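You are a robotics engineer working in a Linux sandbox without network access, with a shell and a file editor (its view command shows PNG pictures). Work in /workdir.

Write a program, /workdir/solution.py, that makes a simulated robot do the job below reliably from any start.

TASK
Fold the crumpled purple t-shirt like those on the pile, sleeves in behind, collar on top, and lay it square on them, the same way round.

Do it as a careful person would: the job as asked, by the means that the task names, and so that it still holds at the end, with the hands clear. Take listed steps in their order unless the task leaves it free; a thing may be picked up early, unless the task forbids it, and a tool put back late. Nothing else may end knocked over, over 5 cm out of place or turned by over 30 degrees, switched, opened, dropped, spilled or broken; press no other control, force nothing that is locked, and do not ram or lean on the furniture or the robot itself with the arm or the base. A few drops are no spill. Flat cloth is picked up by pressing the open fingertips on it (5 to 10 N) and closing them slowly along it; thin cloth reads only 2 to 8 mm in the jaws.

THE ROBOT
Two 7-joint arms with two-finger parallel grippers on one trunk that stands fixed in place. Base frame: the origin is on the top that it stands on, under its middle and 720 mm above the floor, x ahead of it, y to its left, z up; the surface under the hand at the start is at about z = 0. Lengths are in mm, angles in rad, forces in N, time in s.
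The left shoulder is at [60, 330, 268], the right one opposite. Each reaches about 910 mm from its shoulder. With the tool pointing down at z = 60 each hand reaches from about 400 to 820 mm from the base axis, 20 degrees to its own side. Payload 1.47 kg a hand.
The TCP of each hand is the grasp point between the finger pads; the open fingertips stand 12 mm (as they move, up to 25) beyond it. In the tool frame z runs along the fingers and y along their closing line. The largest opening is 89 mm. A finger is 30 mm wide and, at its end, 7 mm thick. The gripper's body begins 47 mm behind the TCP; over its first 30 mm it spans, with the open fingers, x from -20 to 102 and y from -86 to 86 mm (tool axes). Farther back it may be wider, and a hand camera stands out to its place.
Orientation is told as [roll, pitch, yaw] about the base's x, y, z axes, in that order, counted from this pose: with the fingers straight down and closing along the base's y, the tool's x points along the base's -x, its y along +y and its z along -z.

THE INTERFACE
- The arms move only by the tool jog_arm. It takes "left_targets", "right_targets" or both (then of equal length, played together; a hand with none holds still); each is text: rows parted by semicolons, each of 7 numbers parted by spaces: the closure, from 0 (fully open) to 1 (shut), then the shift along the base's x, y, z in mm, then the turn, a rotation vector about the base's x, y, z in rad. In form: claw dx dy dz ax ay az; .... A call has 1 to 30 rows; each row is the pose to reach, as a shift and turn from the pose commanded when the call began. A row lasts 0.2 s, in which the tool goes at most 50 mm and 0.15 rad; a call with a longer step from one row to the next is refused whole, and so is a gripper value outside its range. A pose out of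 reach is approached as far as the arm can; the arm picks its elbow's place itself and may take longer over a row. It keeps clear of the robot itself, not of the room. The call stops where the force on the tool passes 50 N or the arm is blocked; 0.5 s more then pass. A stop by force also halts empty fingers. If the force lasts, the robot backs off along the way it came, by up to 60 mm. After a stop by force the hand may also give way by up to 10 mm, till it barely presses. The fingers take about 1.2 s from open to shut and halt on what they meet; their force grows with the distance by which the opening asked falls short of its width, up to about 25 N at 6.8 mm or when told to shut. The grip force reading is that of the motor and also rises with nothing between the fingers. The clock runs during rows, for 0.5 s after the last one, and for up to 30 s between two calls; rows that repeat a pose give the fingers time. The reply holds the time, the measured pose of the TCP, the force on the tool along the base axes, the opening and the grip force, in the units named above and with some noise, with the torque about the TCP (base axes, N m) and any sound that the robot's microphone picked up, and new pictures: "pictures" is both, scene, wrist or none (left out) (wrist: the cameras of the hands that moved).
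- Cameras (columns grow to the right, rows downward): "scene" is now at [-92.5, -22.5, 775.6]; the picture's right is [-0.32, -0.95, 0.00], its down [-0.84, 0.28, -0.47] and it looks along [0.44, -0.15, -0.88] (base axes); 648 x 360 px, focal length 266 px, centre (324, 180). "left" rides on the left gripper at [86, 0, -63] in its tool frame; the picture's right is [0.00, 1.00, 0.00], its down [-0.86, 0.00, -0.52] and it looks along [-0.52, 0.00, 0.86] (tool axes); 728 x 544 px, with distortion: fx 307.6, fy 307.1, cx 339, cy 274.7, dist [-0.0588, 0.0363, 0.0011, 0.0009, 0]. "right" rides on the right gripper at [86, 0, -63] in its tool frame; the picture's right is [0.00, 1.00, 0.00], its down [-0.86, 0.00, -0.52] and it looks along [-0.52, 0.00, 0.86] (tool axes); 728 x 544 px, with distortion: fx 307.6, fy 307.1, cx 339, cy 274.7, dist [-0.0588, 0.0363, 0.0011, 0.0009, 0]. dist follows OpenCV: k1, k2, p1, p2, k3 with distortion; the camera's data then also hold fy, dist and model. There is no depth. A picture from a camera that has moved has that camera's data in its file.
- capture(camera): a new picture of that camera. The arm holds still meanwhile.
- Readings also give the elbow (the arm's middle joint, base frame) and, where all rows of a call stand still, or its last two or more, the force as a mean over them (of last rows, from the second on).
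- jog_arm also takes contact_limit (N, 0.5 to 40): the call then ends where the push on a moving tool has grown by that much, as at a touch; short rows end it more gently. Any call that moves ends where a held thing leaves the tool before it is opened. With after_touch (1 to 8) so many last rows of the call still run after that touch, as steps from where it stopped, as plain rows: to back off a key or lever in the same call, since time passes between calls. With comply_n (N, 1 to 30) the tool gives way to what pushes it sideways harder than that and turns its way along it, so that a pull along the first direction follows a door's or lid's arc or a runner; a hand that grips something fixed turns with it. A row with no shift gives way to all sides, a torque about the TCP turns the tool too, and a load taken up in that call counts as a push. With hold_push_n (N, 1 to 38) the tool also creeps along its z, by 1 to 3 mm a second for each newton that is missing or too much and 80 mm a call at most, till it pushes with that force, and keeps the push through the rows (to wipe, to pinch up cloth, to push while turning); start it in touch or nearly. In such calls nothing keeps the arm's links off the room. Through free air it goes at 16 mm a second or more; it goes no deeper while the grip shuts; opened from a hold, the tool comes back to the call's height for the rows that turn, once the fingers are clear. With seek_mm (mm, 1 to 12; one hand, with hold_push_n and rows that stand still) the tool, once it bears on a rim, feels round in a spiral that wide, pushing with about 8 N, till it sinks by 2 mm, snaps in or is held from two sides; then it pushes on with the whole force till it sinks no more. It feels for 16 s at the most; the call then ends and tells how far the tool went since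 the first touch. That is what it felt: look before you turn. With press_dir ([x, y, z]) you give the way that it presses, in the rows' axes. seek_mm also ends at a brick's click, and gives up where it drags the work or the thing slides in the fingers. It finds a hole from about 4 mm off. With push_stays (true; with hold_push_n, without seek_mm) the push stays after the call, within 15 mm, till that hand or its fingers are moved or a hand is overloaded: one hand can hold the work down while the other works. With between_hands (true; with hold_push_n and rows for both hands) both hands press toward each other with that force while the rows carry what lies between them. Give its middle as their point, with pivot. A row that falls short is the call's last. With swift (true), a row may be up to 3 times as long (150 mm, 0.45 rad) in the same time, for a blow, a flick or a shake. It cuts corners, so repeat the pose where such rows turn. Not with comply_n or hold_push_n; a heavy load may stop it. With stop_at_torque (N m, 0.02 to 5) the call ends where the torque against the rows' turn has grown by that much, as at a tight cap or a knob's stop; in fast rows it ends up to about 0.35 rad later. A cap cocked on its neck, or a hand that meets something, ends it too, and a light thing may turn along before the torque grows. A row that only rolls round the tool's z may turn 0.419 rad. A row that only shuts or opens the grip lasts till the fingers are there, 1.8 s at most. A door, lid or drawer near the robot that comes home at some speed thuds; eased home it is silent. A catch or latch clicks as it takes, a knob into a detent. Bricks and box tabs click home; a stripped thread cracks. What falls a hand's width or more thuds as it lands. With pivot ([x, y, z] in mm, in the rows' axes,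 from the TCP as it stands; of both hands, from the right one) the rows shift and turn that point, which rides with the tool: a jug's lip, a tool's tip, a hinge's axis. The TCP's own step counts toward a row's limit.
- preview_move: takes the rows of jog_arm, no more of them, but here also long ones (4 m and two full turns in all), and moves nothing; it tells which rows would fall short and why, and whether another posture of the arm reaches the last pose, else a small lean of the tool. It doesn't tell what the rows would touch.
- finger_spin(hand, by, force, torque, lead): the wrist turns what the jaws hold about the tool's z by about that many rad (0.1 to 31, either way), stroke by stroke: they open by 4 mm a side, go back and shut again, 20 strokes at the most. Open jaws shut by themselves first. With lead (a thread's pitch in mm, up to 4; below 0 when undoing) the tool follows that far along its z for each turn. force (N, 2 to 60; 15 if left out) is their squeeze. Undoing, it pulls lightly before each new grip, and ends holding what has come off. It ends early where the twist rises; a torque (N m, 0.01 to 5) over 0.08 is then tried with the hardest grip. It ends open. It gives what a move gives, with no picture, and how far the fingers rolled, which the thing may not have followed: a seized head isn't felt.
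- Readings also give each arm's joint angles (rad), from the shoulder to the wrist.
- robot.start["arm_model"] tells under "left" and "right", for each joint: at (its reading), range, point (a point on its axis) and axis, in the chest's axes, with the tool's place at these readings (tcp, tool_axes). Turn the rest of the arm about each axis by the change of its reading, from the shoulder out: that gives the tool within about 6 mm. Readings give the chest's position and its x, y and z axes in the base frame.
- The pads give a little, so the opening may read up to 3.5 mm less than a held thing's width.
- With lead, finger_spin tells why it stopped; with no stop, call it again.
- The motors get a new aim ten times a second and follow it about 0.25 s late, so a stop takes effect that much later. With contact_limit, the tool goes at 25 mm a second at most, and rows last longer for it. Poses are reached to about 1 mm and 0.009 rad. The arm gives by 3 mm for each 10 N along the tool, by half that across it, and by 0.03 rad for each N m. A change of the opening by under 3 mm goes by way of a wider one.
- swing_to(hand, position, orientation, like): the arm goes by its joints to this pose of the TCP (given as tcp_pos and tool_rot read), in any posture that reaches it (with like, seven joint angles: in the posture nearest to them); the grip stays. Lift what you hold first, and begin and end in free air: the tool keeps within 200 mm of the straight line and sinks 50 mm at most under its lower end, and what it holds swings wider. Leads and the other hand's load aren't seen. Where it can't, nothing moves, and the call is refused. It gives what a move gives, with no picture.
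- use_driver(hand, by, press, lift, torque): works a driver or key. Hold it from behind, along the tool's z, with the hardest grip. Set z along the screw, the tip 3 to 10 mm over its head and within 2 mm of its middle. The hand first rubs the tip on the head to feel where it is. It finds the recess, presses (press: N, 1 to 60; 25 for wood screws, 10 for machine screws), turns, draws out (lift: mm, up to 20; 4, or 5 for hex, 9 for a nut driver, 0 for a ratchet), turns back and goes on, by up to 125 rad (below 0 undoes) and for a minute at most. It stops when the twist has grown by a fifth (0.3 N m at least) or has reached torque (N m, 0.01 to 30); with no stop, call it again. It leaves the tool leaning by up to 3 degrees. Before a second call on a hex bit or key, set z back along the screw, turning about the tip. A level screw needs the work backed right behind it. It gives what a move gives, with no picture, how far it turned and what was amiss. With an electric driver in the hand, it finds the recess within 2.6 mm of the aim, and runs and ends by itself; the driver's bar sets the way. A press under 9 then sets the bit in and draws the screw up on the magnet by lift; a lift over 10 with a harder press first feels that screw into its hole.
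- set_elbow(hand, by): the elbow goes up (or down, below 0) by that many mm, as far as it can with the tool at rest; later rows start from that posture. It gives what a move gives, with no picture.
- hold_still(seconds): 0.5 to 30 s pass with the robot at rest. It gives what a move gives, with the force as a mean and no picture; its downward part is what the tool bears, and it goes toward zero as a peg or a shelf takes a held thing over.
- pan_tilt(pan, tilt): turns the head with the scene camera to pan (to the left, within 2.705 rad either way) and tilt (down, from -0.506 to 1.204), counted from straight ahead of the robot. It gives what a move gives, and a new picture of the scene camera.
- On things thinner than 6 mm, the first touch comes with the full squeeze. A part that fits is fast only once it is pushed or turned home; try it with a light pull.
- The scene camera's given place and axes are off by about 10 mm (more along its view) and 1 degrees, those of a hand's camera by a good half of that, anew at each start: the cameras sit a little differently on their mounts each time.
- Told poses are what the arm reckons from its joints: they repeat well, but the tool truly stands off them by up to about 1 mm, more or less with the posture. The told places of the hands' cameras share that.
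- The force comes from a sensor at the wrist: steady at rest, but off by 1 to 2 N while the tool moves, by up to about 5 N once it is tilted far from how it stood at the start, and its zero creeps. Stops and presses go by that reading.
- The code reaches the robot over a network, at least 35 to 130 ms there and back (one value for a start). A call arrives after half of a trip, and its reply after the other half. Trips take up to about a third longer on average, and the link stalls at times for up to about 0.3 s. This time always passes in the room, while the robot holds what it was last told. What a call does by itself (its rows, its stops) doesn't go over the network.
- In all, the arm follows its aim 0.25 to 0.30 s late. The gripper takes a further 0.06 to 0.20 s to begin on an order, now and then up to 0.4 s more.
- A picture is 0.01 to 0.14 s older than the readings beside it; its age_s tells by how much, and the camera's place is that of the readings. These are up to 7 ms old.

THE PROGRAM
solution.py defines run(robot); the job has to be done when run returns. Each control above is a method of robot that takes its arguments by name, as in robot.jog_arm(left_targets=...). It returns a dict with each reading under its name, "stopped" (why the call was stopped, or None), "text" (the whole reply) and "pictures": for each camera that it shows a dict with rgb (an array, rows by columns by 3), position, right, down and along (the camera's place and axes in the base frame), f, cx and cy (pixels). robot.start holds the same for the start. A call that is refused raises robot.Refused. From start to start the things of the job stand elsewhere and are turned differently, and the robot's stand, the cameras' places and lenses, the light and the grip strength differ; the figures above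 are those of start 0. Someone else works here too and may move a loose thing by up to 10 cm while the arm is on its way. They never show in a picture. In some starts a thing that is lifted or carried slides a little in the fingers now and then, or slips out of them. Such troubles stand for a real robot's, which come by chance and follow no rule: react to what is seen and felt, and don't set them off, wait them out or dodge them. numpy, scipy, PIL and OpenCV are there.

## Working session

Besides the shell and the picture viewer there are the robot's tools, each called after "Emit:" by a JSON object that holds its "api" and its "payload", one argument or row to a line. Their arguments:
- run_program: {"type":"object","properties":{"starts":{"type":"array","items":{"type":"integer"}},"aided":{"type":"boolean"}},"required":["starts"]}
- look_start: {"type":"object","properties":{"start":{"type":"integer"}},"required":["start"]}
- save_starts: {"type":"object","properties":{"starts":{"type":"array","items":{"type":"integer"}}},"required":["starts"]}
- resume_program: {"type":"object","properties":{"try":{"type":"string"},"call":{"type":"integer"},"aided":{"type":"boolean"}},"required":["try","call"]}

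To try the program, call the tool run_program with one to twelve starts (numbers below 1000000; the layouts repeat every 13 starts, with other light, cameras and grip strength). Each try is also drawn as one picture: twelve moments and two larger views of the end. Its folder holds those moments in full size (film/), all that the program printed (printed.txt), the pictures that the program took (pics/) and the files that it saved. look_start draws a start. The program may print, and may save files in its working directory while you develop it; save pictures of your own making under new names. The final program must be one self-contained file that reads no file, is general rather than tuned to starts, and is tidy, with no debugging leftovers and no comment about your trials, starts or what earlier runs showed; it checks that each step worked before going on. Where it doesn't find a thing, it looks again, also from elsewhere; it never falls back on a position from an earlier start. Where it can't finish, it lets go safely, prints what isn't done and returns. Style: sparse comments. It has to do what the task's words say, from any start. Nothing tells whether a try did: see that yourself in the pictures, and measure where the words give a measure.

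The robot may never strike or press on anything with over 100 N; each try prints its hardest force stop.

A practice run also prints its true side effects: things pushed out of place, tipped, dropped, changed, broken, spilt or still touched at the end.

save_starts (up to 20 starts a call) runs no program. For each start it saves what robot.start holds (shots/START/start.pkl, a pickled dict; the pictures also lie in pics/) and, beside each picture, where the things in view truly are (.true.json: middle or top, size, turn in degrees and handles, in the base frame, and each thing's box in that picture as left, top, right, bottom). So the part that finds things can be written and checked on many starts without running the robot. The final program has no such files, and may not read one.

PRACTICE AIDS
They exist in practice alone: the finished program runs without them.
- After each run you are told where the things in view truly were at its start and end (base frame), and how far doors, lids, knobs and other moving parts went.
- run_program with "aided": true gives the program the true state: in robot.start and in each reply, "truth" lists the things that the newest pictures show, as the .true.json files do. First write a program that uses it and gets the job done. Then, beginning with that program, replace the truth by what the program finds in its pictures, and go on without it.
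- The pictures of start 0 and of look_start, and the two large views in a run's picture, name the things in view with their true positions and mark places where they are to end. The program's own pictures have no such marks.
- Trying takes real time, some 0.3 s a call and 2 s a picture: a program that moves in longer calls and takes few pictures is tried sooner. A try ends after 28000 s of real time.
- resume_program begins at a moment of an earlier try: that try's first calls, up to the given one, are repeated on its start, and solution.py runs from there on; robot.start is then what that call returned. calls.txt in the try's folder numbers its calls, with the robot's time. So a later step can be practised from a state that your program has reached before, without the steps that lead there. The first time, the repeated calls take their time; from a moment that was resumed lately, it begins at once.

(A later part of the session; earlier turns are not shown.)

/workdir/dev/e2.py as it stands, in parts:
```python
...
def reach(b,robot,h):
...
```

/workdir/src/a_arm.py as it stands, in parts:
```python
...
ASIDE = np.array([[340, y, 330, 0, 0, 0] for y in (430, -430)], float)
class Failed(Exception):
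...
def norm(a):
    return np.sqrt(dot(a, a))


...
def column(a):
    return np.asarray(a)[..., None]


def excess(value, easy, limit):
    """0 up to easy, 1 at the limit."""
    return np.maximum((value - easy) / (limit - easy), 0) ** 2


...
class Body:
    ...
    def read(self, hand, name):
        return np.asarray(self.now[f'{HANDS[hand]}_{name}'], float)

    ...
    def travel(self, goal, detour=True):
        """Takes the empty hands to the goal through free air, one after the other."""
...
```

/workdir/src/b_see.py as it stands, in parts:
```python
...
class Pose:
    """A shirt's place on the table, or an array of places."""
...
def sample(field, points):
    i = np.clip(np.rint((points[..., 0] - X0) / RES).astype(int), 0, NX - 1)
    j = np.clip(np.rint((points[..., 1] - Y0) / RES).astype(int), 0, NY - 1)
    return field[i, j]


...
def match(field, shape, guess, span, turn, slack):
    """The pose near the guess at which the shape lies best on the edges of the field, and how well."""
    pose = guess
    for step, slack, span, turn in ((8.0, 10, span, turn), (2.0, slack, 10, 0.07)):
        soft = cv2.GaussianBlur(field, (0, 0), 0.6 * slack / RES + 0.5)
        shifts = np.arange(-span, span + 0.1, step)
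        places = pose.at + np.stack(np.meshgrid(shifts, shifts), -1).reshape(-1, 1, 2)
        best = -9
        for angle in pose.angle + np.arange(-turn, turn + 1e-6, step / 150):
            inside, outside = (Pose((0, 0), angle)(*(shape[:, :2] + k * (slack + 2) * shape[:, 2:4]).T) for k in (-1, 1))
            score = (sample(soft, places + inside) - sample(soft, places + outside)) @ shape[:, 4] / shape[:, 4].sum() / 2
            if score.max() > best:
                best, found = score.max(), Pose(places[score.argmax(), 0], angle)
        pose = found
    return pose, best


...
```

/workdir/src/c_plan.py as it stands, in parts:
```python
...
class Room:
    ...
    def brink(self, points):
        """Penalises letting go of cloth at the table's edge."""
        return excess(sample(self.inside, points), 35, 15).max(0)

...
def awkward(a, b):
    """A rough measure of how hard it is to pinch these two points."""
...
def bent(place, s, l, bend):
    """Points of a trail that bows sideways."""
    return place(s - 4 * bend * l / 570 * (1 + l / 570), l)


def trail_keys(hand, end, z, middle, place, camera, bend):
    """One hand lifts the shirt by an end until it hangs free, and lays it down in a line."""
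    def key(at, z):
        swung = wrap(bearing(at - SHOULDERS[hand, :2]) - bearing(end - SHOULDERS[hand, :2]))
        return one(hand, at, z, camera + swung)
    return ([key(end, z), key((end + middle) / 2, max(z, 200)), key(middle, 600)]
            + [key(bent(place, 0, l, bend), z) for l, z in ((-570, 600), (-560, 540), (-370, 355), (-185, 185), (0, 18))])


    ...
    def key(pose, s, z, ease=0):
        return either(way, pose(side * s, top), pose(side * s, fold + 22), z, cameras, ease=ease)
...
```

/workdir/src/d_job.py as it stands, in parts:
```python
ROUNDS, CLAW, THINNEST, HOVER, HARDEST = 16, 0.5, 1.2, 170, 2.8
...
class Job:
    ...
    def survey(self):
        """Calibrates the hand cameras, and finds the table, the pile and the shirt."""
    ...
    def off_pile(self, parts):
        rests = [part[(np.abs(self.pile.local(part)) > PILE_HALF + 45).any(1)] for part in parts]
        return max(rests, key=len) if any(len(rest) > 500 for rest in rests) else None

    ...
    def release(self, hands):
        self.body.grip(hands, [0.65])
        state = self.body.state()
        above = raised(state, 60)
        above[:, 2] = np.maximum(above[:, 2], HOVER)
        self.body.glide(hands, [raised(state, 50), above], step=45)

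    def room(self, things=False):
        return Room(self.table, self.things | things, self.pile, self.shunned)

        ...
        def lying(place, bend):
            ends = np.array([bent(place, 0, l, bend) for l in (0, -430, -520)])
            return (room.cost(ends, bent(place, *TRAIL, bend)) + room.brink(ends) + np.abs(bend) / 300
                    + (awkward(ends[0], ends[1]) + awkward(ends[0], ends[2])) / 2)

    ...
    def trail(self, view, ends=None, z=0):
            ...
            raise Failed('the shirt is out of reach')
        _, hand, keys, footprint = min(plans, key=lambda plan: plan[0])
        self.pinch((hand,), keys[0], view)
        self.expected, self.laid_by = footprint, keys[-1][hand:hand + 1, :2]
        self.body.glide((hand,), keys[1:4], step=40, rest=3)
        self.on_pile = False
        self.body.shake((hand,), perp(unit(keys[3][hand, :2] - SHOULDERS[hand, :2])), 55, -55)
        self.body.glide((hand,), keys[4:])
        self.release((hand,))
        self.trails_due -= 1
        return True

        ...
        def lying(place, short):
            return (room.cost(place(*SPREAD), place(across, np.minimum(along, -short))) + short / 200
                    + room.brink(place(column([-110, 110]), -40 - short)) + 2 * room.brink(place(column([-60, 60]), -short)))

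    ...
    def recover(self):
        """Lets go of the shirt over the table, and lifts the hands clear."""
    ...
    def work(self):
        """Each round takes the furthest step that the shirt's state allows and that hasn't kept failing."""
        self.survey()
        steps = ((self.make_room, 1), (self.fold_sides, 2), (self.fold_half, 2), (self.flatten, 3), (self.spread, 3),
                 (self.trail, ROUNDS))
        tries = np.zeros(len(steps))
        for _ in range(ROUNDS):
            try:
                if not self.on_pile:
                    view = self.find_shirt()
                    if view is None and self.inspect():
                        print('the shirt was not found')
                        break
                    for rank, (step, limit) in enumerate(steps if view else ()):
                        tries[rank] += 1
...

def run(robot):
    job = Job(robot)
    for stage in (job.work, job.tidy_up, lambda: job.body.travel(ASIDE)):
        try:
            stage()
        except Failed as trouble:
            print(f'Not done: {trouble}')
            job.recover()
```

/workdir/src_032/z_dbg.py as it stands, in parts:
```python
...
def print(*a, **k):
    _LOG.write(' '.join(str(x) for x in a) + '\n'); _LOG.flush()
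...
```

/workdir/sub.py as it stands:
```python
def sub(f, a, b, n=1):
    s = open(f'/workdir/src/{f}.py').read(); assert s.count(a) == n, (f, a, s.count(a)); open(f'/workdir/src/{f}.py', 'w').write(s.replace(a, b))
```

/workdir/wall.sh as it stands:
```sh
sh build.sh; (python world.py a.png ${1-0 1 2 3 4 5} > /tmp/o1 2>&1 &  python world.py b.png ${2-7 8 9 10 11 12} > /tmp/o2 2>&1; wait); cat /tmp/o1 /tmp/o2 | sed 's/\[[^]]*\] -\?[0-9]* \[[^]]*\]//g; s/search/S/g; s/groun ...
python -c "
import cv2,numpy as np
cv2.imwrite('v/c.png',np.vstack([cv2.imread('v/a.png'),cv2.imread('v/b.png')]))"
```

```bash
cd /workdir && for r in 029 031 032; do for d in runs/${r}_start*; do k=${d##*start}; echo "L$((k%13)) $r s$k $(grep -c '^VIEW' $d/log.txt) $(grep '^DID\|^a pinch\|^the shirt\|^Not' $d/log.txt | sed 's/DID trail.*/t/; s/DID spread.*/s/; s/DID flatten.*/f/; s/DID fold_half.*/H/; s/DID fold_sides.*/S/; s/DID make_room.*/m/; s/a pinch.*/x/; s/the shirt does.*/!/; s/the shirt has.*/v/; s/Not.*/ FAIL/; s/the shirt.*/?/' | tr -d '\n')"; done; done | sort -V
```

```text
L0 029 s104 14 tstststststst
L0 031 s169 7 tsfffHS
L0 032 s182 10 tstststxxt? FAIL
L1 029 s105 14 tstststststss
L1 032 s183 9 tststsfHS
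L2 029 s106 14 tssttststsss
L2 031 s171 4 tsHS
L3 029 s107 15 mtstststststst
L3 029 s120 9 mtstststs
L3 029 s133 15 mtstststststst
L3 029 s146 15 mtssttsttststs
L3 031 s172 8 mtstsfHS
L3 031 s185 7 mtxsfHS
L3 032 s198 9 mtsftsfHS
L4 032 s186 7 tsfffHS
L5 031 s174 7 tstsfHS
L5 032 s187 8 tstsfvHS
L6 031 s175 5 tsfHS
L6 032 s188 5 tsfHS
L7 031 s176 4 tsHS
L8 029 s112 17 tstststststs
L8 031 s177 14 tsftsfHS!ttsfHsH FAIL
L8 032 s190 5 tsfHS
L8 032 s203 11 tsfHS!ttsxfHS
L9 031 s178 7 tstsfHS
L9 032 s191 4 tsHS
L10 029 s127 14 mtstststststs
L10 029 s140 15 mtststststtst
L10 029 s153 15 mtstsxtstststs
L10 029 s166 14 mtsststststst
L10 031 s179 7 mtsfHS
L10 031 s192 14 mtsfHS!ttsfHS!ttst FAIL
L10 032 s205 16 mtsfHxtststftsts FAIL
L11 032 s180 5 tsfHS FAIL FAIL
L12 031 s181 10 tsfHS!ttsfHS
L12 032 s194 13 tsftsfHttsfHS
```

```bash
cd /workdir && cat > /tmp/e.py <<'EOF'
from sub import sub
sub('b_see', "-band.min(initial=0)) > 134", "-band.min(initial=0)) > 125")
sub('a_arm', """class Failed(Exception):
    pass
""", """class Failed(Exception):
    pass


TROUBLES = (Failed, ValueError, IndexError, cv2.error)
""")
sub('d_job', "ROUNDS, CLAW, THINNEST, HOVER, HARDEST = 16,", "ROUNDS, CLAW, THINNEST, HOVER, HARDEST = 40,")
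sub('d_job', """            raise Failed('the pile was not found')
        self.expected = self.off_pile(parts)
""", """            return False
        self.expected = self.off_pile(parts)
        return True
""")
sub('d_job', """        self.survey()
        steps""", """        if not (self.survey() or self.survey()):
            raise Failed('the pile was not found')
        steps""")
sub('d_job', """            except Failed as trouble:
                print(trouble)
                self.setbacks += 1""", """            except TROUBLES as trouble:
                print(trouble)
                self.setbacks += 1""")
sub('d_job', """        except Failed as trouble:
            print(f'Not done""", """        except TROUBLES as trouble:
            print(f'Not done""")
EOF
python /tmp/e.py; cat > build.sh <<'EOF'
if [ "${1-dev}" = "" ]; then
  cat src/a_arm.py src/b_see.py src/c_plan.py src/d_job.py | grep -v "^ *print('\(face\|half\|inspect\|dock\|side\)'," > solution.py
else
  cat src/a_arm.py src/b_see.py src/c_plan.py src/d_job.py ${1-src/z_dbg.py} > solution.py
fi
python -m pyflakes solution.py 2>/dev/null; python -c "import ast;ast.parse(open('solution.py').read())"
EOF
sh build.sh ""; awk 'length>120{print FILENAME": "FNR": "length}' src/[a-d]_*.py; grep -n "print(" solution.py; wc solution.py; python - <<'EOF'
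import re
src=open('/workdir/solution.py').read()
names=set(re.findall(r'def (\w+)',src))|set(re.findall(r'\b([A-Z][A-Z_0-9]{2,})\b',src))
for n in sorted(names):
    if len(re.findall(r'\b'+n+r'\b',src))<2: print('unused',n)
EOF
awk 'length>120{print FNR": "$0}' solution.py
```

```text
src/b_see.py: 230: 121
src/b_see.py: 231: 122
src/c_plan.py: 113: 122
src/c_plan.py: 178: 121
src/c_plan.py: 183: 121
src/d_job.py: 217: 125
src/d_job.py: 220: 122
src/d_job.py: 243: 128
964:                    print(trouble)
1328:        print('the shirt does not lie neatly on the pile')
1384:                print(trouble)
1398:                        print('the shirt was not found')
1412:                print(trouble)
1424:            print(f'Not done: {trouble}')
 1425  8983 71806 solution.py
unused CHAIN_APPROX_NONE
unused COLOR_RGB2GRAY
unused DIST_L2
unused INTER_NEAREST
unused MORPH_ELLIPSE
unused RETR_EXTERNAL
unused __call__
unused run
529:             inside, outside = (Pose((0, 0), angle)(*(shape[:, :2] + k * (slack + 2) * shape[:, 2:4]).T) for k in (-1, 1))
530:             score = (sample(soft, places + inside) - sample(soft, places + outside)) @ shape[:, 4] / shape[:, 4].sum() / 2
790:             + [key(bent(place, 0, l, bend), z) for l, z in ((-570, 600), (-560, 540), (-370, 355), (-185, 185), (0, 18))])
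855:     """How little room the pile leaves for a halved shirt before the robot, and for stacking, how hard it is to reach."""
860:     crowding = (excess(gaps, 45, 0) + column(excess(sample(inside, spots), 10, -35).max(0) + np.abs(lanes) / 300)).min(0)
1105:                     + room.brink(place(column([-110, 110]), -40 - short)) + 2 * room.brink(place(column([-60, 60]), -short)))
1108:             return (np.min([lying(place, k) + awkward(place(widest / 2, -k), place(-widest / 2, -k)) for k in (0, 60)], 0)
1131:             if (sleeves and span > 385 or far) and not all(any(norm(end - held) < 60 for held in self.laid_by) for end in ends):
```

```bash
cd /workdir && cat > /tmp/e.py <<'EOF'
from sub import sub
sub('b_see', """            inside, outside = (Pose((0, 0), angle)(*(shape[:, :2] + k * (slack + 2) * shape[:, 2:4]).T) for k in (-1, 1))
            score = (sample(soft, places + inside) - sample(soft, places + outside)) @ shape[:, 4] / shape[:, 4].sum() / 2
""", """            inside, outside = (Pose((0, 0), angle)(*(points + k * (slack + 2) * normals).T) for k in (-1, 1))
            score = (sample(soft, places + inside) - sample(soft, places + outside)) @ weights / weights.sum() / 2
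""")
sub('b_see', """    pose = guess
    for step""", """    pose, points, normals, weights = guess, shape[:, :2], shape[:, 2:4], shape[:, 4]
    for step""")
sub('c_plan', """    return ([key(end, z), key((end + middle) / 2, max(z, 200)), key(middle, 600)]
            + [key(bent(place, 0, l, bend), z) for l, z in ((-570, 600), (-560, 540), (-370, 355), (-185, 185), (0, 18))])
""", """    lay = ((-570, 600), (-560, 540), (-370, 355), (-185, 185), (0, 18))
    return ([key(end, z), key((end + middle) / 2, max(z, 200)), key(middle, 600)]
            + [key(bent(place, 0, l, bend), height) for l, height in lay])
""")
sub('c_plan', '''"""How little room the pile leaves for a halved shirt before the robot, and for stacking, how hard it is to reach."""''',
 '''"""How little room the pile leaves for a halved shirt before the robot; for stacking, also how awkward it is."""''')
sub('c_plan', """    crowding = (excess(gaps, 45, 0) + column(excess(sample(inside, spots), 10, -35).max(0) + np.abs(lanes) / 300)).min(0)
""", """    overhang = excess(sample(inside, spots), 10, -35).max(0)
    crowding = (excess(gaps, 45, 0) + column(overhang + np.abs(lanes) / 300)).min(0)
""")
sub('d_job', """                    + room.brink(place(column([-110, 110]), -40 - short)) + 2 * room.brink(place(column([-60, 60]), -short)))
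""", """                    + room.brink(place(column([-110, 110]), -40 - short))
                    + 2 * room.brink(place(column([-60, 60]), -short)))
""")
sub('d_job', """            return (np.min([lying(place, k) + awkward(place(widest / 2, -k), place(-widest / 2, -k)) for k in (0, 60)], 0)
                    + np.mean([awkward(place(*a), place(*b)) for a, b in cases], 0))
""", """            costs = [lying(place, k) + awkward(place(widest / 2, -k), place(-widest / 2, -k)) for k in (0, 60)]
            return np.min(costs, 0) + np.mean([awkward(place(*a), place(*b)) for a, b in cases], 0)
""")
sub('d_job', """            if (sleeves and span > 385 or far) and not all(any(norm(end - held) < 60 for held in self.laid_by) for end in ends):
""", """            same = all(any(norm(end - held) < 60 for held in self.laid_by) for end in ends)
            if (sleeves and span > 385 or far) and not same:
""")
sub('d_job', """            return False
        self.expected = self.off_pile(parts)
        return True
""", """            raise Failed('the pile was not found')
        self.expected = self.off_pile(parts)
""")
sub('d_job', """        if not (self.survey() or self.survey()):
            raise Failed('the pile was not found')
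        steps""", """        steps""")
sub('d_job', "for _ in range(ROUNDS):", "for _ in range(ROUNDS if self.pile else 0):")
sub('d_job', """                    self.release((hand,))
            except Failed as trouble:""", """                    self.release((hand,))
            except TROUBLES as trouble:""")
s=open('src/d_job.py').read()
i=s.index('def run(robot):')
s=s[:i]+'''def run(robot):
    job = Job(robot)
    for stage, tries in ((job.survey, 3), (job.work, 1), (job.tidy_up, 2), (lambda: job.body.travel(ASIDE), 2)):
        for attempt in range(1, tries + 1):
            try:
                stage()
                break
            except TROUBLES as trouble:
                print(trouble if attempt < tries else f'Not done: {trouble}')
                job.recover()
'''
open('src/d_job.py','w').write(s)
EOF
python /tmp/e.py; awk 'length>120{print FILENAME": "FNR": "length}' src/[a-d]_*.py; cat world.py | head -150
```

```text
"""Stand-in world: drawn cloth states + kinematics. usage: world.py layouts..."""
import sys,os,time,glob,pickle,runpy,cv2,numpy as np
from fake import Fake,Rot,R0
import tcal as G
from tools import load,grid
V=lambda *a: np.array(a,float)
def table_of(k):
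    k=0 if k==6 else k
    f=f'/workdir/v/table{k}.npy'
    if not os.path.exists(f):
        m=np.any([G.morph(G.View([load(p)],0).kind==G.GREEN,cv2.MORPH_OPEN,8) for p in glob.glob(f'/workdir/runs/014_start{k}/pics/*.png')],0)
        np.save(f,cv2.boxPoints(cv2.minAreaRect(G.GRID[G.pieces(m,1e5)[0]])))
    return np.load(f)
PU,YE,WH,GR=(120,60,160),(240,200,60),(235,235,235),(70,110,80)
def mirror(p): return np.array(p+[(-a,b) for a,b in p[::-1]],float)
KEY=[(mirror([(35,-105),(47,-176)]),YE),(mirror([(50,-183),(50,-221)]),WH)]
DIAG=[(np.array([(-172,-467),(-174,-190),(-212,-209),(-267,-117),(-145,-46),(-68,-13),(-56,-2),(-45,-9),(-30,-14),(0,-17),(30,-14),(45,-9),(56,-2),(68,-13),(145,-46),(267,-117),(212,-209),(174,-191)],float),PU)]+KEY
HALF=[(mirror([(0,-10),(56,0),(174,-18),(174,-60),(260,-130),(205,-210),(174,-190),(174,-244)]),PU)]+KEY
FLAT=[(mirror([(0,-17),(30,-14),(45,-9),(56,-2),(68,-13),(145,-46),(267,-117),(212,-209),(174,-191),(174,-467)]),PU)]+KEY
PILE=[(mirror([(103,-30+3),(101,-250+3)])+[0,27],PU)]+[(p+[0,5],c) for p,c in KEY]
class World(Fake):
    def __init__(s,k,var=0):
        super().__init__(k,lambda n:[]); s.table=table_of(k); t=G.T[k]; s.pile=G.Pose(t[:2],np.radians(t[2]+90)); s.k=k
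        import json
        c=[t for f in ('scene','left','right') for t in json.load(open(f'/workdir/shots/{k}/pics/000_{f}.true.json'))['things'] if t['name']=='purple t-shirt'][0]
        m=V(*c['centre'][:2]); s.shirt=[(m+0.8*(np.array(c['corners'])[:,:2]-m),PU)]
        if var:
            g=np.random.default_rng(var); mir=V(1,-1 if var%2 else 1)
            for _ in range(999):
                d=g.uniform(-90,90,2); T=(s.table+d)*mir; m=G.hull_mask(T); ins=cv2.distanceTransform(m.astype(np.uint8),cv2.DIST_L2,5)*2
                P=G.Pose((s.pile.at+d)*mir,s.pile.angle*mir[1])
                if G.sample(ins,np.array([(60,330),(60,-330),(0,0.)])).min()>60 and min(G.norm(P.at-b) for b in ((60,330),(60,-330),(0,0)))>240: break
            s.table=T; s.pile=P; s.shirt=[((s.shirt[0][0]+d)*mir,PU)]; s.k=f'{k}/{var}'
        s.claw={'left':0,'right':0}; s.path=[]; s.ims=[]; s.rng=np.random.default_rng(k); s.t=0
        s.mount={}
        for h in s.ch:
            p,R=s.pose(h); c=s.start['pictures'][h]; s.mount[h]=(R.T@(c['position']-p),R.T@np.array([c['right'],c['down'],c['along']]).T)
        s.start['pictures']={h:s.shot(h) for h in ('left','right')}|{'scene':s.start['pictures']['scene']}
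    def pose(s,h):
        p,R,_,_=s.ch[h].forward(s.q[h]); return p[0],R[0]
    def render(s,c):
        H,W=c['rgb'].shape[:2]; im=np.full((H,W,3),(200,190,170),np.uint8)
        def fill(P,z,col):
            P=np.concatenate([np.linspace(a,b,25) for a,b in zip(P,np.roll(P,-1,0))])
            d=np.c_[P,np.full(len(P),z)]-c['position']; ax=np.array([c['right'],c['down'],c['along']]); q=d@ax.T
            q[:,2]=np.maximum(q[:,2],np.hypot(q[:,0],q[:,1])/2.2)
            cv2.fillPoly(im,[np.rint(G.project(c,(q@ax+c['position']).astype(np.float32))).astype(np.int32)],col)
        fill(s.table,0,GR)
        for P,col in PILE: fill(s.pile.shifted(0,110)(*P.T),35,col)
        for P,col in s.shirt: fill(P,5,col)
        return dict(c,rgb=im)
    def shot(s,h):
        p,R=s.pose(h); a=R@s.mount[h][1]
        return s.render(dict(s.st['pictures'][h],position=p+R@s.mount[h][0],right=a[:,0],down=a[:,1],along=a[:,2]))
    def capture(s,camera): return s.pan_tilt(0,1) if camera=='scene' else dict(text='',stopped=None,pictures={camera:s.shot(camera)})
    def pan_tilt(s,pan,tilt):
        a=V(np.cos(pan)*np.cos(tilt),np.sin(pan)*np.cos(tilt),-np.sin(tilt)); r=V(np.sin(pan),-np.cos(pan),0)
        return dict(s.reply(),pictures={'scene':s.render(dict(s.st['pictures']['scene'],along=a,right=r,down=np.cross(a,r)))})
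    def reply(s):
        r=super().reply(); r['pictures']={}; r['time']=round(s.t,1)
        for h in s.ch: r[h+'_finger_gap']=max(6.,89*(1-s.claw[h]))
        return r
    def swing_to(s,**k): s.t+=2; return super().swing_to(**k)
    def snap(s,label):
        im=np.full((G.NX,G.NY,3),200,np.uint8); P=lambda a:[np.array([G.px(p) for p in a])]
        cv2.fillPoly(im,P(s.table),GR[::-1])
        for A,col in [(s.pile.shifted(0,110)(*A.T),c) for A,c in PILE]+s.shirt: cv2.fillPoly(im,P(A),col[::-1])
        for c in ((60,330),(60,-330),(0,0)): cv2.circle(im,G.px(c),30,(255,255,255),-1)
        for h,col in (('left',(0,0,255)),('right',(255,200,0))):
            A=[p[:2] for hh,p in s.path if hh==h]
            if A: cv2.polylines(im,P(A),False,col,3); cv2.circle(im,G.px(A[0]),8,col,-1)
        im=cv2.resize(im[50:520,100:780][::-1,::-1],None,fx=.4,fy=.4,interpolation=cv2.INTER_AREA); cv2.putText(im,f'{s.k} {label}',(3,14),0,.5,(0,0,0)); s.ims.append(im); s.path=[]
    def jog_arm(s,**k):
        if k.get('swift'): return s.reply()
        hs=[h for h in s.ch if h+'_targets' in k]; tip=lambda h:s.pose(h)[0]+25*s.pose(h)[1][:,2]
        was={h:s.claw[h] for h in hs}; p0={h:tip(h) for h in hs}
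        for h in hs:
            p,R=s.pose(h); last=np.zeros(7)
            for row in k[h+'_targets'].split(';'):
                v=np.array(row.split(),float); assert np.linalg.norm(v[1:4]-last[1:4])<=50 and (Rot.from_rotvec(v[4:])*Rot.from_rotvec(last[4:]).inv()).magnitude()<=0.15,(v,last)
                last=v; s.q[h]=s.ch[h].solve(s.q[h],p[None]+v[1:4],(Rot.from_rotvec(v[4:]).as_matrix()@R)[None],3,w=V(1,1,.3,1,1,1,1)); s.claw[h]=v[0]
                if v[0]>0.99 or (v[0]==0 and tip(h)[2]<10): s.path.append((h,tip(h)))
        s.t+=0.5+0.2*len(k[hs[0]+'_targets'].split(';'))
        h=hs[0]
        if s.claw[h]==0 and p0[h][2]<10 and tip(h)[2]<10:
            d=(tip(h)-p0[h])[:2]; s.pile=G.Pose(s.pile.at+d-30*G.unit(d),s.pile.angle); s.snap('push')
        if was[h]>.99 and s.claw[h]<.9 and s.path:
            A=[p for hh,p in s.path if hh==h]; A=[A[-1]+V(0,400*np.sign(-A[-1][1]),0)]+A if not any(G.norm((A[-1]-a)[:2])>70 for a in A) else A; d=G.unit(next((A[-1]-a)[:2] for a in A[::-1] if G.norm((A[-1]-a)[:2])>70)); at=np.mean([tip(x)[:2] for x in hs],0); F=G.Pose(at+d*(max(a[2] for a in A[-8:] if G.norm((A[-1]-a)[:2])<6)-A[-1][2]),G.bearing(d))
            span=G.norm(tip(hs[0])-tip(hs[-1]))
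            if len(hs)==1:
                Q=np.array(A)[::-1,:2]; u=np.r_[0,np.cumsum(G.norm(np.diff(Q,axis=0)))]; f=lambda l:V(np.interp(-l,u,Q[:,0]),np.interp(-l,u,Q[:,1]))
                s.shirt=[(np.array([f(l)+a*G.perp(G.unit(f(l)-f(l-30))) for a,l in mirror([(5,0),(70,-200),(70,-380),(10,-500)])]),PU)]; lab='trail'
            elif span>330:
                sg=s.rng.choice([1,-1]); u=V(.782,.623); s.face=s.rng.random()<.5
                if s.rng.random()<.6: s.shirt=[(F(sg*((P-[47.5,-292])@u),-((P-[47.5,-292])@G.perp(u))),c) for P,c in DIAG[:3 if s.face else 1]]; lab='A'
                else: s.shirt=[(F(*mirror([(265,0),(265,-30),(174,-70),(174,-320)]).T),PU)]+([(F.shifted(0,145)(*P.T),c) for P,c in [(mirror([(41,-145),(47,-176)]),YE),KEY[1]]] if s.face else []); lab="B"; s.fr=F.shifted(0,145)
                lab+=' up' if s.face else ' down'
            elif span>230:
                B=[p for hh,p in s.path if hh!=h]; m0=(A[0]+B[0])[:2]/2; top=max(p[2] for p in A); waist=top<420
                c0=s.shirt[0][0].mean(0); d0=(s.fr.l*-1) if waist else m0-c0
                cr=lambda a,b: a[0]*b[1]-a[1]*b[0]>0
                s.face^=cr(d0,A[0][:2]-m0)!=cr(d,A[-1][:2]-at)
                s.fr=F.reversed().shifted(0,237) if waist else F.shifted(0,54) if span<280 else F.reversed().shifted(0,448)
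                s.shirt=[(s.fr(*P.T),c) for P,c in (HALF if waist else FLAT)[:3 if s.face else 1]]; lab=('half' if waist else 'flat')+(' up' if s.face else ' down')
            else: s.shirt=[]; lab='side'
            s.snap(lab)
        r=s.reply()
        if k.get("pictures"): r['pictures']={h:s.shot(h) for h in hs}
        return r
if __name__=='__main__':
    rows=[]
    for k,var in [(int(a.split('/')[0]),int((a+'/0').split('/')[1])) for a in sys.argv[2:]]:
        os.makedirs(f'/tmp/d/start{k}',exist_ok=True); os.chdir(f'/tmp/d/start{k}'); w=World(k,var); t=time.time()
        g={}; exec(compile(open('/workdir/solution.py').read(),'/workdir/solution.py','exec'),g); g['mount_errors']=lambda shots: np.zeros((2,6)); g['ROUNDS']=8; g['Job'].inspect=lambda s,*a: True; g['Job'].view_packet=lambda s: g['View']([s.look(g['box'](s.pile, g['PILE_HALF']), 41, 380)[0]], 35)
        g['run'](w); g['_LOG'].close()
        print(k,var,w.pile.at.round(),'real',round(time.time()-t),'sim',round(w.t),' | '.join(l.strip()[:110] for l in open('log.txt') if l[0]!='#' and not l.startswith(('half','face','find_','VIEW','cpu','hems','inspect'))))
        rows+=(w.ims+[np.zeros((188,272,3),np.uint8)]*14)[:7*int(os.environ.get("R",1))]
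    cv2.imwrite('/workdir/v/'+sys.argv[1],grid(rows,7))
```

```bash
cd /workdir && time sh wall.sh "3 0 8" "10 5 7" | cut -c1-600
```

```text
3 0 [430.  73.] real 9 sim 280 dock ((2.1298378), [(0, (-45.0)), (1, (-75.0))]) | make_room | S 1.01 g 0.03  | S 0.83 g 0.17  | trail | S 2.99 g 0.01  | why | why | spread | S 3.75 g 0.02  | why 0:strain0=0.5(q7 2.1) 6:strain0=0.7(q7 2.7) 7:strain0=0.7(q7 2.7) | flatten | S 3.73 g 0.89  | why | why 0:clash=1.2 1:clash=1.0 1:strain0=0.7(q7 1.6) 2:clash=1.2 3:clash=0.8 4:clash=0.8 6:clash=0.9 | fold_half | side -56.34442498533906 [21.91 13.29 20.74 11.05  9.87 12.82 11.48 12.65 23.92 11.39 24.78 12.5   9.32 11.1    | fold_sides 
0 0 [349. 256.] real 7 sim 219 S 0.63 g 0.08  | S 0.32 g 0.11  | trail | S 2.17 g 0.34  | why | why | spread | S 1.44 g 0.03  | flatten | S 1.34 g 0.49  | fold_half | side -51.0 [17.94 19.04 26.08 25.23  9.83  9.83  2.86  0.63 25.09 23.73 36.88 24.86  9.66  9.74  2.75  2.82] | fold_sides 
8 0 [569. -66.] real 6 sim 213 S 0.36 g 0.04  | S 0.25 g 0.03  | trail | S 2.29 g 0.08  | why | why | spread | S 2.61 g 0.05  | why 0:strain1=0.9(q7 0.7) 3:strain0=0.5(q7 2.6) 4:strain0=0.5(q7 2.6) 5:strain0=0.5(q7 2.3) | flatten | S 1.36 g 0.16  | fold_half | side -51.0 [21.4  12.74 20.99 11.29  9.84  9.98  1.69  1.32 20.35 10.66 20.48 10.62 10.84 10.96  2.36  1.68] | fold_sides 
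10 0 [428.   1.] real 10 sim 282 dock ((1.976288), [(0, (-75.0)), (1, (-45.0))]) | make_room | S 2.06 g 0.03  | why 2:strain0=1.6(q7 2.3) 3:strain0=0.7(q7 2.3) | S 0.94 g 0.03  | trail | S 2.73 g 0.01  | why | why | spread | S 2.63 g 0.01  | why | flatten | S 3.19 g 0.76  | why | why 0:clash=1.1 1:clash=0.8 2:clash=0.9 3:clash=0.5 4:clash=0.7 5:clash=0.7 6:clash=1.0 | fold_half | side -51.0 [20.64 11.14 20.39 10.34 11.34 10.01 13.8  11.09 21.9  12.62 21.69 11.41  9.32 11.41  1.38 11.05] | fold_sides 
5 0 [ 505. -249.] real 7 sim 214 S 5.14 g 0.03  | why 0:clash=1.0 0:strain0=3.6(q7 2.7) 1:strain0=1.2(q7 2.7) 2:strain0=0.5(q7 2.7) 3:strain0=0.5(q7 2.7) | S 1.27 g 0.05  | trail | S 0.99 g 0.06  | spread | S 0.69 g 0.04  | flatten | S 0.53 g 0.02  | fold_half | side -51.0 [12.23  9.82 12.07  0.89 18.33 18.05 20.61 26.07 12.19  9.62 12.12  0.46  8.64 19.71 18.81 30.01] | fold_sides 
7 0 [283. 564.] real 10 sim 318 S 0.07 g 0.01  | trail | S 0.31 g 0.05  | spread | S 2.04 g 0.03  | why | flatten | S 0.11 g 0.01  | S 0.50 g 0.00  | flatten | dock ((2.5839286), [(1, (420.0)), (0, (120.0))]) | S 1.80 g 0.48  | fold_half | dock ((2.6115592), [(1, (435.0)), (0, (120.0))]) | side -51.0 [ 9.53  8.83 19.44 18.5  11.99 11.86 14.09 11.27  7.28  6.43 17.31 16.47 10.67 10.74  1.34  0.64] | fold_sides 
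real	0m28.176s
user	0m50.359s
sys	0m1.547s
```

```bash
cd /workdir && sh build.sh && cp -r src src_033
```

```text
(no output)
```

Emit:
{"api": "run_program", "payload": {
  "starts": [208,209,210,211,212,213,215,216,217,218,219,220],
  "aided": true
}}

```text
start 208: the program ran to its end; ended at 463 s after 211 calls; force stops 0; side effects: none; picture: runs/033_start208/film.png
truly, at the start (base frame, mm): purple t-shirt middle [333.0, -56.0, 24.0], its own corners (two of the hem, then the upper outer ends) [[333.0, 13.0, 1.0], [332.0, -13.0, 2.0], [282.0, -81.0, 1.0], [453.0, 0.0, 1.0]], the middle of its top edge [374.0, -110.0, 2.0], 20% lying open; folded purple t-shirt middle [349.0, 256.0, 31.0], turned -179.0 degrees; folded purple t-shirt middle [352.0, 258.0, 10.0], turned 179.0 degrees
truly, at the end (base frame, mm): purple t-shirt middle [346.0, 262.0, 53.0], its own corners (two of the hem, then the upper outer ends) [[355.0, 161.0, 43.0], [260.0, 179.0, 52.0], [377.0, 232.0, 53.0], [336.0, 261.0, 49.0]], the middle of its top edge [345.0, 137.0, 45.0], 29% lying open; folded purple t-shirt middle [349.0, 256.0, 31.0], turned -179.0 degrees; folded purple t-shirt middle [352.0, 258.0, 10.0], turned 179.0 degrees

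start 209: the program ran to its end; ended at 1375 s after 583 calls; force stops 0; side effects: none; picture: runs/033_start209/film.png
truly, at the start (base frame, mm): purple t-shirt middle [394.0, -85.0, 24.0], its own corners (two of the hem, then the upper outer ends) [[364.0, -22.0, 1.0], [374.0, -46.0, 2.0], [359.0, -129.0, 1.0], [477.0, 18.0, 1.0]], the middle of its top edge [454.0, -115.0, 2.0], 20% lying open; folded purple t-shirt middle [449.0, 256.0, 31.0], turned -179.0 degrees; folded purple t-shirt middle [452.0, 259.0, 10.0], turned 179.0 degrees
truly, at the end (base frame, mm): purple t-shirt middle [451.0, 262.0, 52.0], its own corners (two of the hem, then the upper outer ends) [[480.0, 163.0, 43.0], [415.0, 154.0, 43.0], [475.0, 260.0, 53.0], [426.0, 213.0, 43.0]], the middle of its top edge [446.0, 133.0, 41.0], 29% lying open; folded purple t-shirt middle [449.0, 256.0, 31.0], turned -179.0 degrees; folded purple t-shirt middle [452.0, 259.0, 10.0], turned 179.0 degrees

start 210: the program ran to its end; ended at 305 s after 132 calls; force stops 0; side effects: none; picture: runs/033_start210/film.png
truly, at the start (base frame, mm): purple t-shirt middle [458.0, 153.0, 24.0], its own corners (two of the hem, then the upper outer ends) [[424.0, 213.0, 1.0], [436.0, 191.0, 2.0], [426.0, 107.0, 1.0], [534.0, 262.0, 1.0]], the middle of its top edge [520.0, 127.0, 2.0], 21% lying open; folded purple t-shirt middle [278.0, 427.0, 31.0], turned -134.0 degrees; folded purple t-shirt middle [279.0, 432.0, 10.0], turned -136.0 degrees
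truly, at the end (base frame, mm): purple t-shirt middle [275.0, 431.0, 54.0], its own corners (two of the hem, then the upper outer ends) [[378.0, 378.0, 43.0], [341.0, 352.0, 43.0], [285.0, 427.0, 43.0], [271.0, 391.0, 60.0]], the middle of its top edge [358.0, 338.0, 44.0], 28% lying open; folded purple t-shirt middle [284.0, 426.0, 10.0], turned -136.0 degrees

start 211: the program ran to its end; ended at 606 s after 273 calls; force stops 0; side effects: merch tee on the floor; picture: runs/033_start211/film.png
truly, at the start (base frame, mm): purple t-shirt middle [162.0, -144.0, 24.0], its own corners (two of the hem, then the upper outer ends) [[209.0, -94.0, 1.0], [191.0, -112.0, 2.0], [108.0, -128.0, 1.0], [287.0, -185.0, 1.0]], the middle of its top edge [155.0, -211.0, 2.0], 21% lying open; folded purple t-shirt middle [427.0, 75.0, 31.0], turned 136.0 degrees; folded purple t-shirt middle [432.0, 75.0, 10.0], turned 134.0 degrees
truly, at the end (base frame, mm): purple t-shirt middle [349.0, -330.0, -697.0], its own corners (two of the hem, then the upper outer ends) [[298.0, -426.0, -704.0], [339.0, -426.0, -709.0], [484.0, -475.0, -713.0], [396.0, -334.0, -689.0]], the middle of its top edge [454.0, -285.0, -714.0], 30% lying open

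start 212: the program ran to its end; ended at 243 s after 116 calls; force stops 0; side effects: none; picture: runs/033_start212/film.png
truly, at the start (base frame, mm): purple t-shirt middle [455.0, -39.0, 24.0], its own corners (two of the hem, then the upper outer ends) [[462.0, 30.0, 1.0], [459.0, 4.0, 2.0], [402.0, -59.0, 1.0], [580.0, 4.0, 1.0]], the middle of its top edge [490.0, -97.0, 2.0], 20% lying open; folded purple t-shirt middle [549.0, 255.0, 31.0], turned -179.0 degrees; folded purple t-shirt middle [553.0, 258.0, 10.0], turned 179.0 degrees
truly, at the end (base frame, mm): purple t-shirt middle [552.0, 263.0, 55.0], its own corners (two of the hem, then the upper outer ends) [[600.0, 184.0, 50.0], [566.0, 173.0, 43.0], [555.0, 242.0, 43.0], [525.0, 229.0, 60.0]], the middle of its top edge [531.0, 130.0, 41.0], 27% lying open; folded purple t-shirt middle [549.0, 255.0, 31.0], turned -179.0 degrees; folded purple t-shirt middle [553.0, 258.0, 10.0], turned 179.0 degrees

start 213: the program ran to its end; ended at 1985 s after 791 calls; force stops 0; side effects: none; picture: runs/033_start213/film.png
truly, at the start (base frame, mm): purple t-shirt middle [198.0, -144.0, 24.0], its own corners (two of the hem, then the upper outer ends) [[266.0, -131.0, 1.0], [240.0, -135.0, 2.0], [164.0, -99.0, 1.0], [276.0, -250.0, 1.0]], the middle of its top edge [153.0, -194.0, 2.0], 21% lying open; folded purple t-shirt middle [505.0, -249.0, 31.0], turned 91.0 degrees; folded purple t-shirt middle [508.0, -253.0, 10.0], turned 89.0 degrees
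truly, at the end (base frame, mm): purple t-shirt middle [514.0, -248.0, 53.0], its own corners (two of the hem, then the upper outer ends) [[414.0, -281.0, 47.0], [405.0, -194.0, 45.0], [504.0, -273.0, 53.0], [483.0, -221.0, 42.0]], the middle of its top edge [393.0, -244.0, 47.0], 29% lying open; folded purple t-shirt middle [506.0, -249.0, 31.0], turned 91.0 degrees; folded purple t-shirt middle [508.0, -253.0, 10.0], turned 89.0 degrees

start 215: the program ran to its end; ended at 354 s after 155 calls; force stops 0; side effects: none; picture: runs/033_start215/film.png
truly, at the start (base frame, mm): purple t-shirt middle [484.0, 322.0, 24.0], its own corners (two of the hem, then the upper outer ends) [[421.0, 351.0, 1.0], [444.0, 339.0, 2.0], [485.0, 265.0, 1.0], [483.0, 454.0, 1.0]], the middle of its top edge [550.0, 337.0, 2.0], 21% lying open; folded purple t-shirt middle [278.0, 569.0, 31.0], turned -134.0 degrees; folded purple t-shirt middle [279.0, 573.0, 10.0], turned -136.0 degrees
truly, at the end (base frame, mm): purple t-shirt middle [277.0, 574.0, 54.0], its own corners (two of the hem, then the upper outer ends) [[394.0, 528.0, 43.0], [347.0, 507.0, 43.0], [290.0, 554.0, 42.0], [268.0, 541.0, 63.0]], the middle of its top edge [352.0, 475.0, 46.0], 28% lying open; folded purple t-shirt middle [278.0, 566.0, 31.0], turned -134.0 degrees; folded purple t-shirt middle [280.0, 561.0, 10.0], turned -135.0 degrees

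start 216: the program ran to its end; ended at 303 s after 137 calls; force stops 0; side effects: none; picture: runs/033_start216/film.png
truly, at the start (base frame, mm): purple t-shirt middle [308.0, -290.0, 24.0], its own corners (two of the hem, then the upper outer ends) [[345.0, -232.0, 1.0], [330.0, -253.0, 2.0], [252.0, -284.0, 1.0], [439.0, -306.0, 1.0]], the middle of its top edge [314.0, -357.0, 2.0], 20% lying open; folded purple t-shirt middle [569.0, -66.0, 31.0], turned 136.0 degrees; folded purple t-shirt middle [573.0, -67.0, 10.0], turned 134.0 degrees
truly, at the end (base frame, mm): purple t-shirt middle [566.0, -70.0, 54.0], its own corners (two of the hem, then the upper outer ends) [[516.0, -162.0, 43.0], [483.0, -126.0, 45.0], [563.0, -98.0, 42.0], [534.0, -72.0, 64.0]], the middle of its top edge [471.0, -152.0, 51.0], 27% lying open

start 217: the program ran to its end; ended at 321 s after 154 calls; force stops 0; side effects: none; picture: runs/033_start217/film.png
truly, at the start (base frame, mm): purple t-shirt middle [494.0, 196.0, 24.0], its own corners (two of the hem, then the upper outer ends) [[428.0, 216.0, 1.0], [452.0, 207.0, 2.0], [504.0, 140.0, 1.0], [474.0, 327.0, 1.0]], the middle of its top edge [557.0, 220.0, 2.0], 21% lying open; folded purple t-shirt middle [349.0, 498.0, 31.0], turned -134.0 degrees; folded purple t-shirt middle [349.0, 503.0, 10.0], turned -136.0 degrees
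truly, at the end (base frame, mm): purple t-shirt middle [344.0, 501.0, 55.0], its own corners (two of the hem, then the upper outer ends) [[471.0, 449.0, 42.0], [421.0, 453.0, 43.0], [346.0, 487.0, 43.0], [342.0, 467.0, 68.0]], the middle of its top edge [419.0, 405.0, 47.0], 27% lying open; folded purple t-shirt middle [348.0, 498.0, 31.0], turned -135.0 degrees; folded purple t-shirt middle [348.0, 492.0, 10.0], turned -136.0 degrees

start 218: the program ran to its end; ended at 831 s after 374 calls; force stops 0; side effects: none; picture: runs/033_start218/film.png
truly, at the start (base frame, mm): purple t-shirt middle [144.0, -153.0, 24.0], its own corners (two of the hem, then the upper outer ends) [[201.0, -115.0, 1.0], [180.0, -128.0, 2.0], [95.0, -126.0, 1.0], [258.0, -221.0, 1.0]], the middle of its top edge [123.0, -218.0, 2.0], 21% lying open; folded purple t-shirt middle [427.0, 5.0, 31.0], turned 136.0 degrees; folded purple t-shirt middle [432.0, 4.0, 10.0], turned 134.0 degrees
truly, at the end (base frame, mm): purple t-shirt middle [437.0, 13.0, 52.0], its own corners (two of the hem, then the upper outer ends) [[386.0, -79.0, 53.0], [322.0, -29.0, 43.0], [439.0, -11.0, 42.0], [398.0, 20.0, 51.0]], the middle of its top edge [345.0, -57.0, 49.0], 29% lying open

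start 219: the program ran to its end; ended at 327 s after 154 calls; force stops 0; side effects: none; picture: runs/033_start219/film.png
truly, at the start (base frame, mm): purple t-shirt middle [425.0, 311.0, 24.0], its own corners (two of the hem, then the upper outer ends) [[370.0, 353.0, 1.0], [390.0, 337.0, 2.0], [414.0, 256.0, 1.0], [452.0, 441.0, 1.0]], the middle of its top edge [492.0, 312.0, 2.0], 21% lying open; folded purple t-shirt middle [278.0, 569.0, 31.0], turned -134.0 degrees
truly, at the end (base frame, mm): purple t-shirt middle [277.0, 573.0, 55.0], its own corners (two of the hem, then the upper outer ends) [[370.0, 539.0, 43.0], [345.0, 497.0, 43.0], [289.0, 570.0, 43.0], [285.0, 537.0, 60.0]], the middle of its top edge [351.0, 473.0, 55.0], 28% lying open; folded purple t-shirt middle [280.0, 569.0, 31.0], turned -135.0 degrees; folded purple t-shirt middle [280.0, 563.0, 10.0], turned -137.0 degrees

start 220: the program ran to its end; ended at 341 s after 159 calls; force stops 0; side effects: none; picture: runs/033_start220/film.png
truly, at the start (base frame, mm): purple t-shirt middle [249.0, -276.0, 24.0], its own corners (two of the hem, then the upper outer ends) [[307.0, -238.0, 1.0], [285.0, -251.0, 2.0], [200.0, -247.0, 1.0], [362.0, -344.0, 1.0]], the middle of its top edge [227.0, -339.0, 2.0], 21% lying open; folded purple t-shirt middle [555.0, -299.0, 31.0], turned 91.0 degrees; folded purple t-shirt middle [558.0, -303.0, 10.0], turned 89.0 degrees
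truly, at the end (base frame, mm): purple t-shirt middle [576.0, -293.0, 53.0], its own corners (two of the hem, then the upper outer ends) [[483.0, -343.0, 44.0], [500.0, -270.0, 50.0], [571.0, -325.0, 46.0], [534.0, -267.0, 42.0]], the middle of its top edge [440.0, -292.0, 32.0], 31% lying open; folded purple t-shirt middle [568.0, -292.0, 31.0], turned 94.0 degrees; folded purple t-shirt middle [567.0, -292.0, 10.0], turned 92.0 degrees
```

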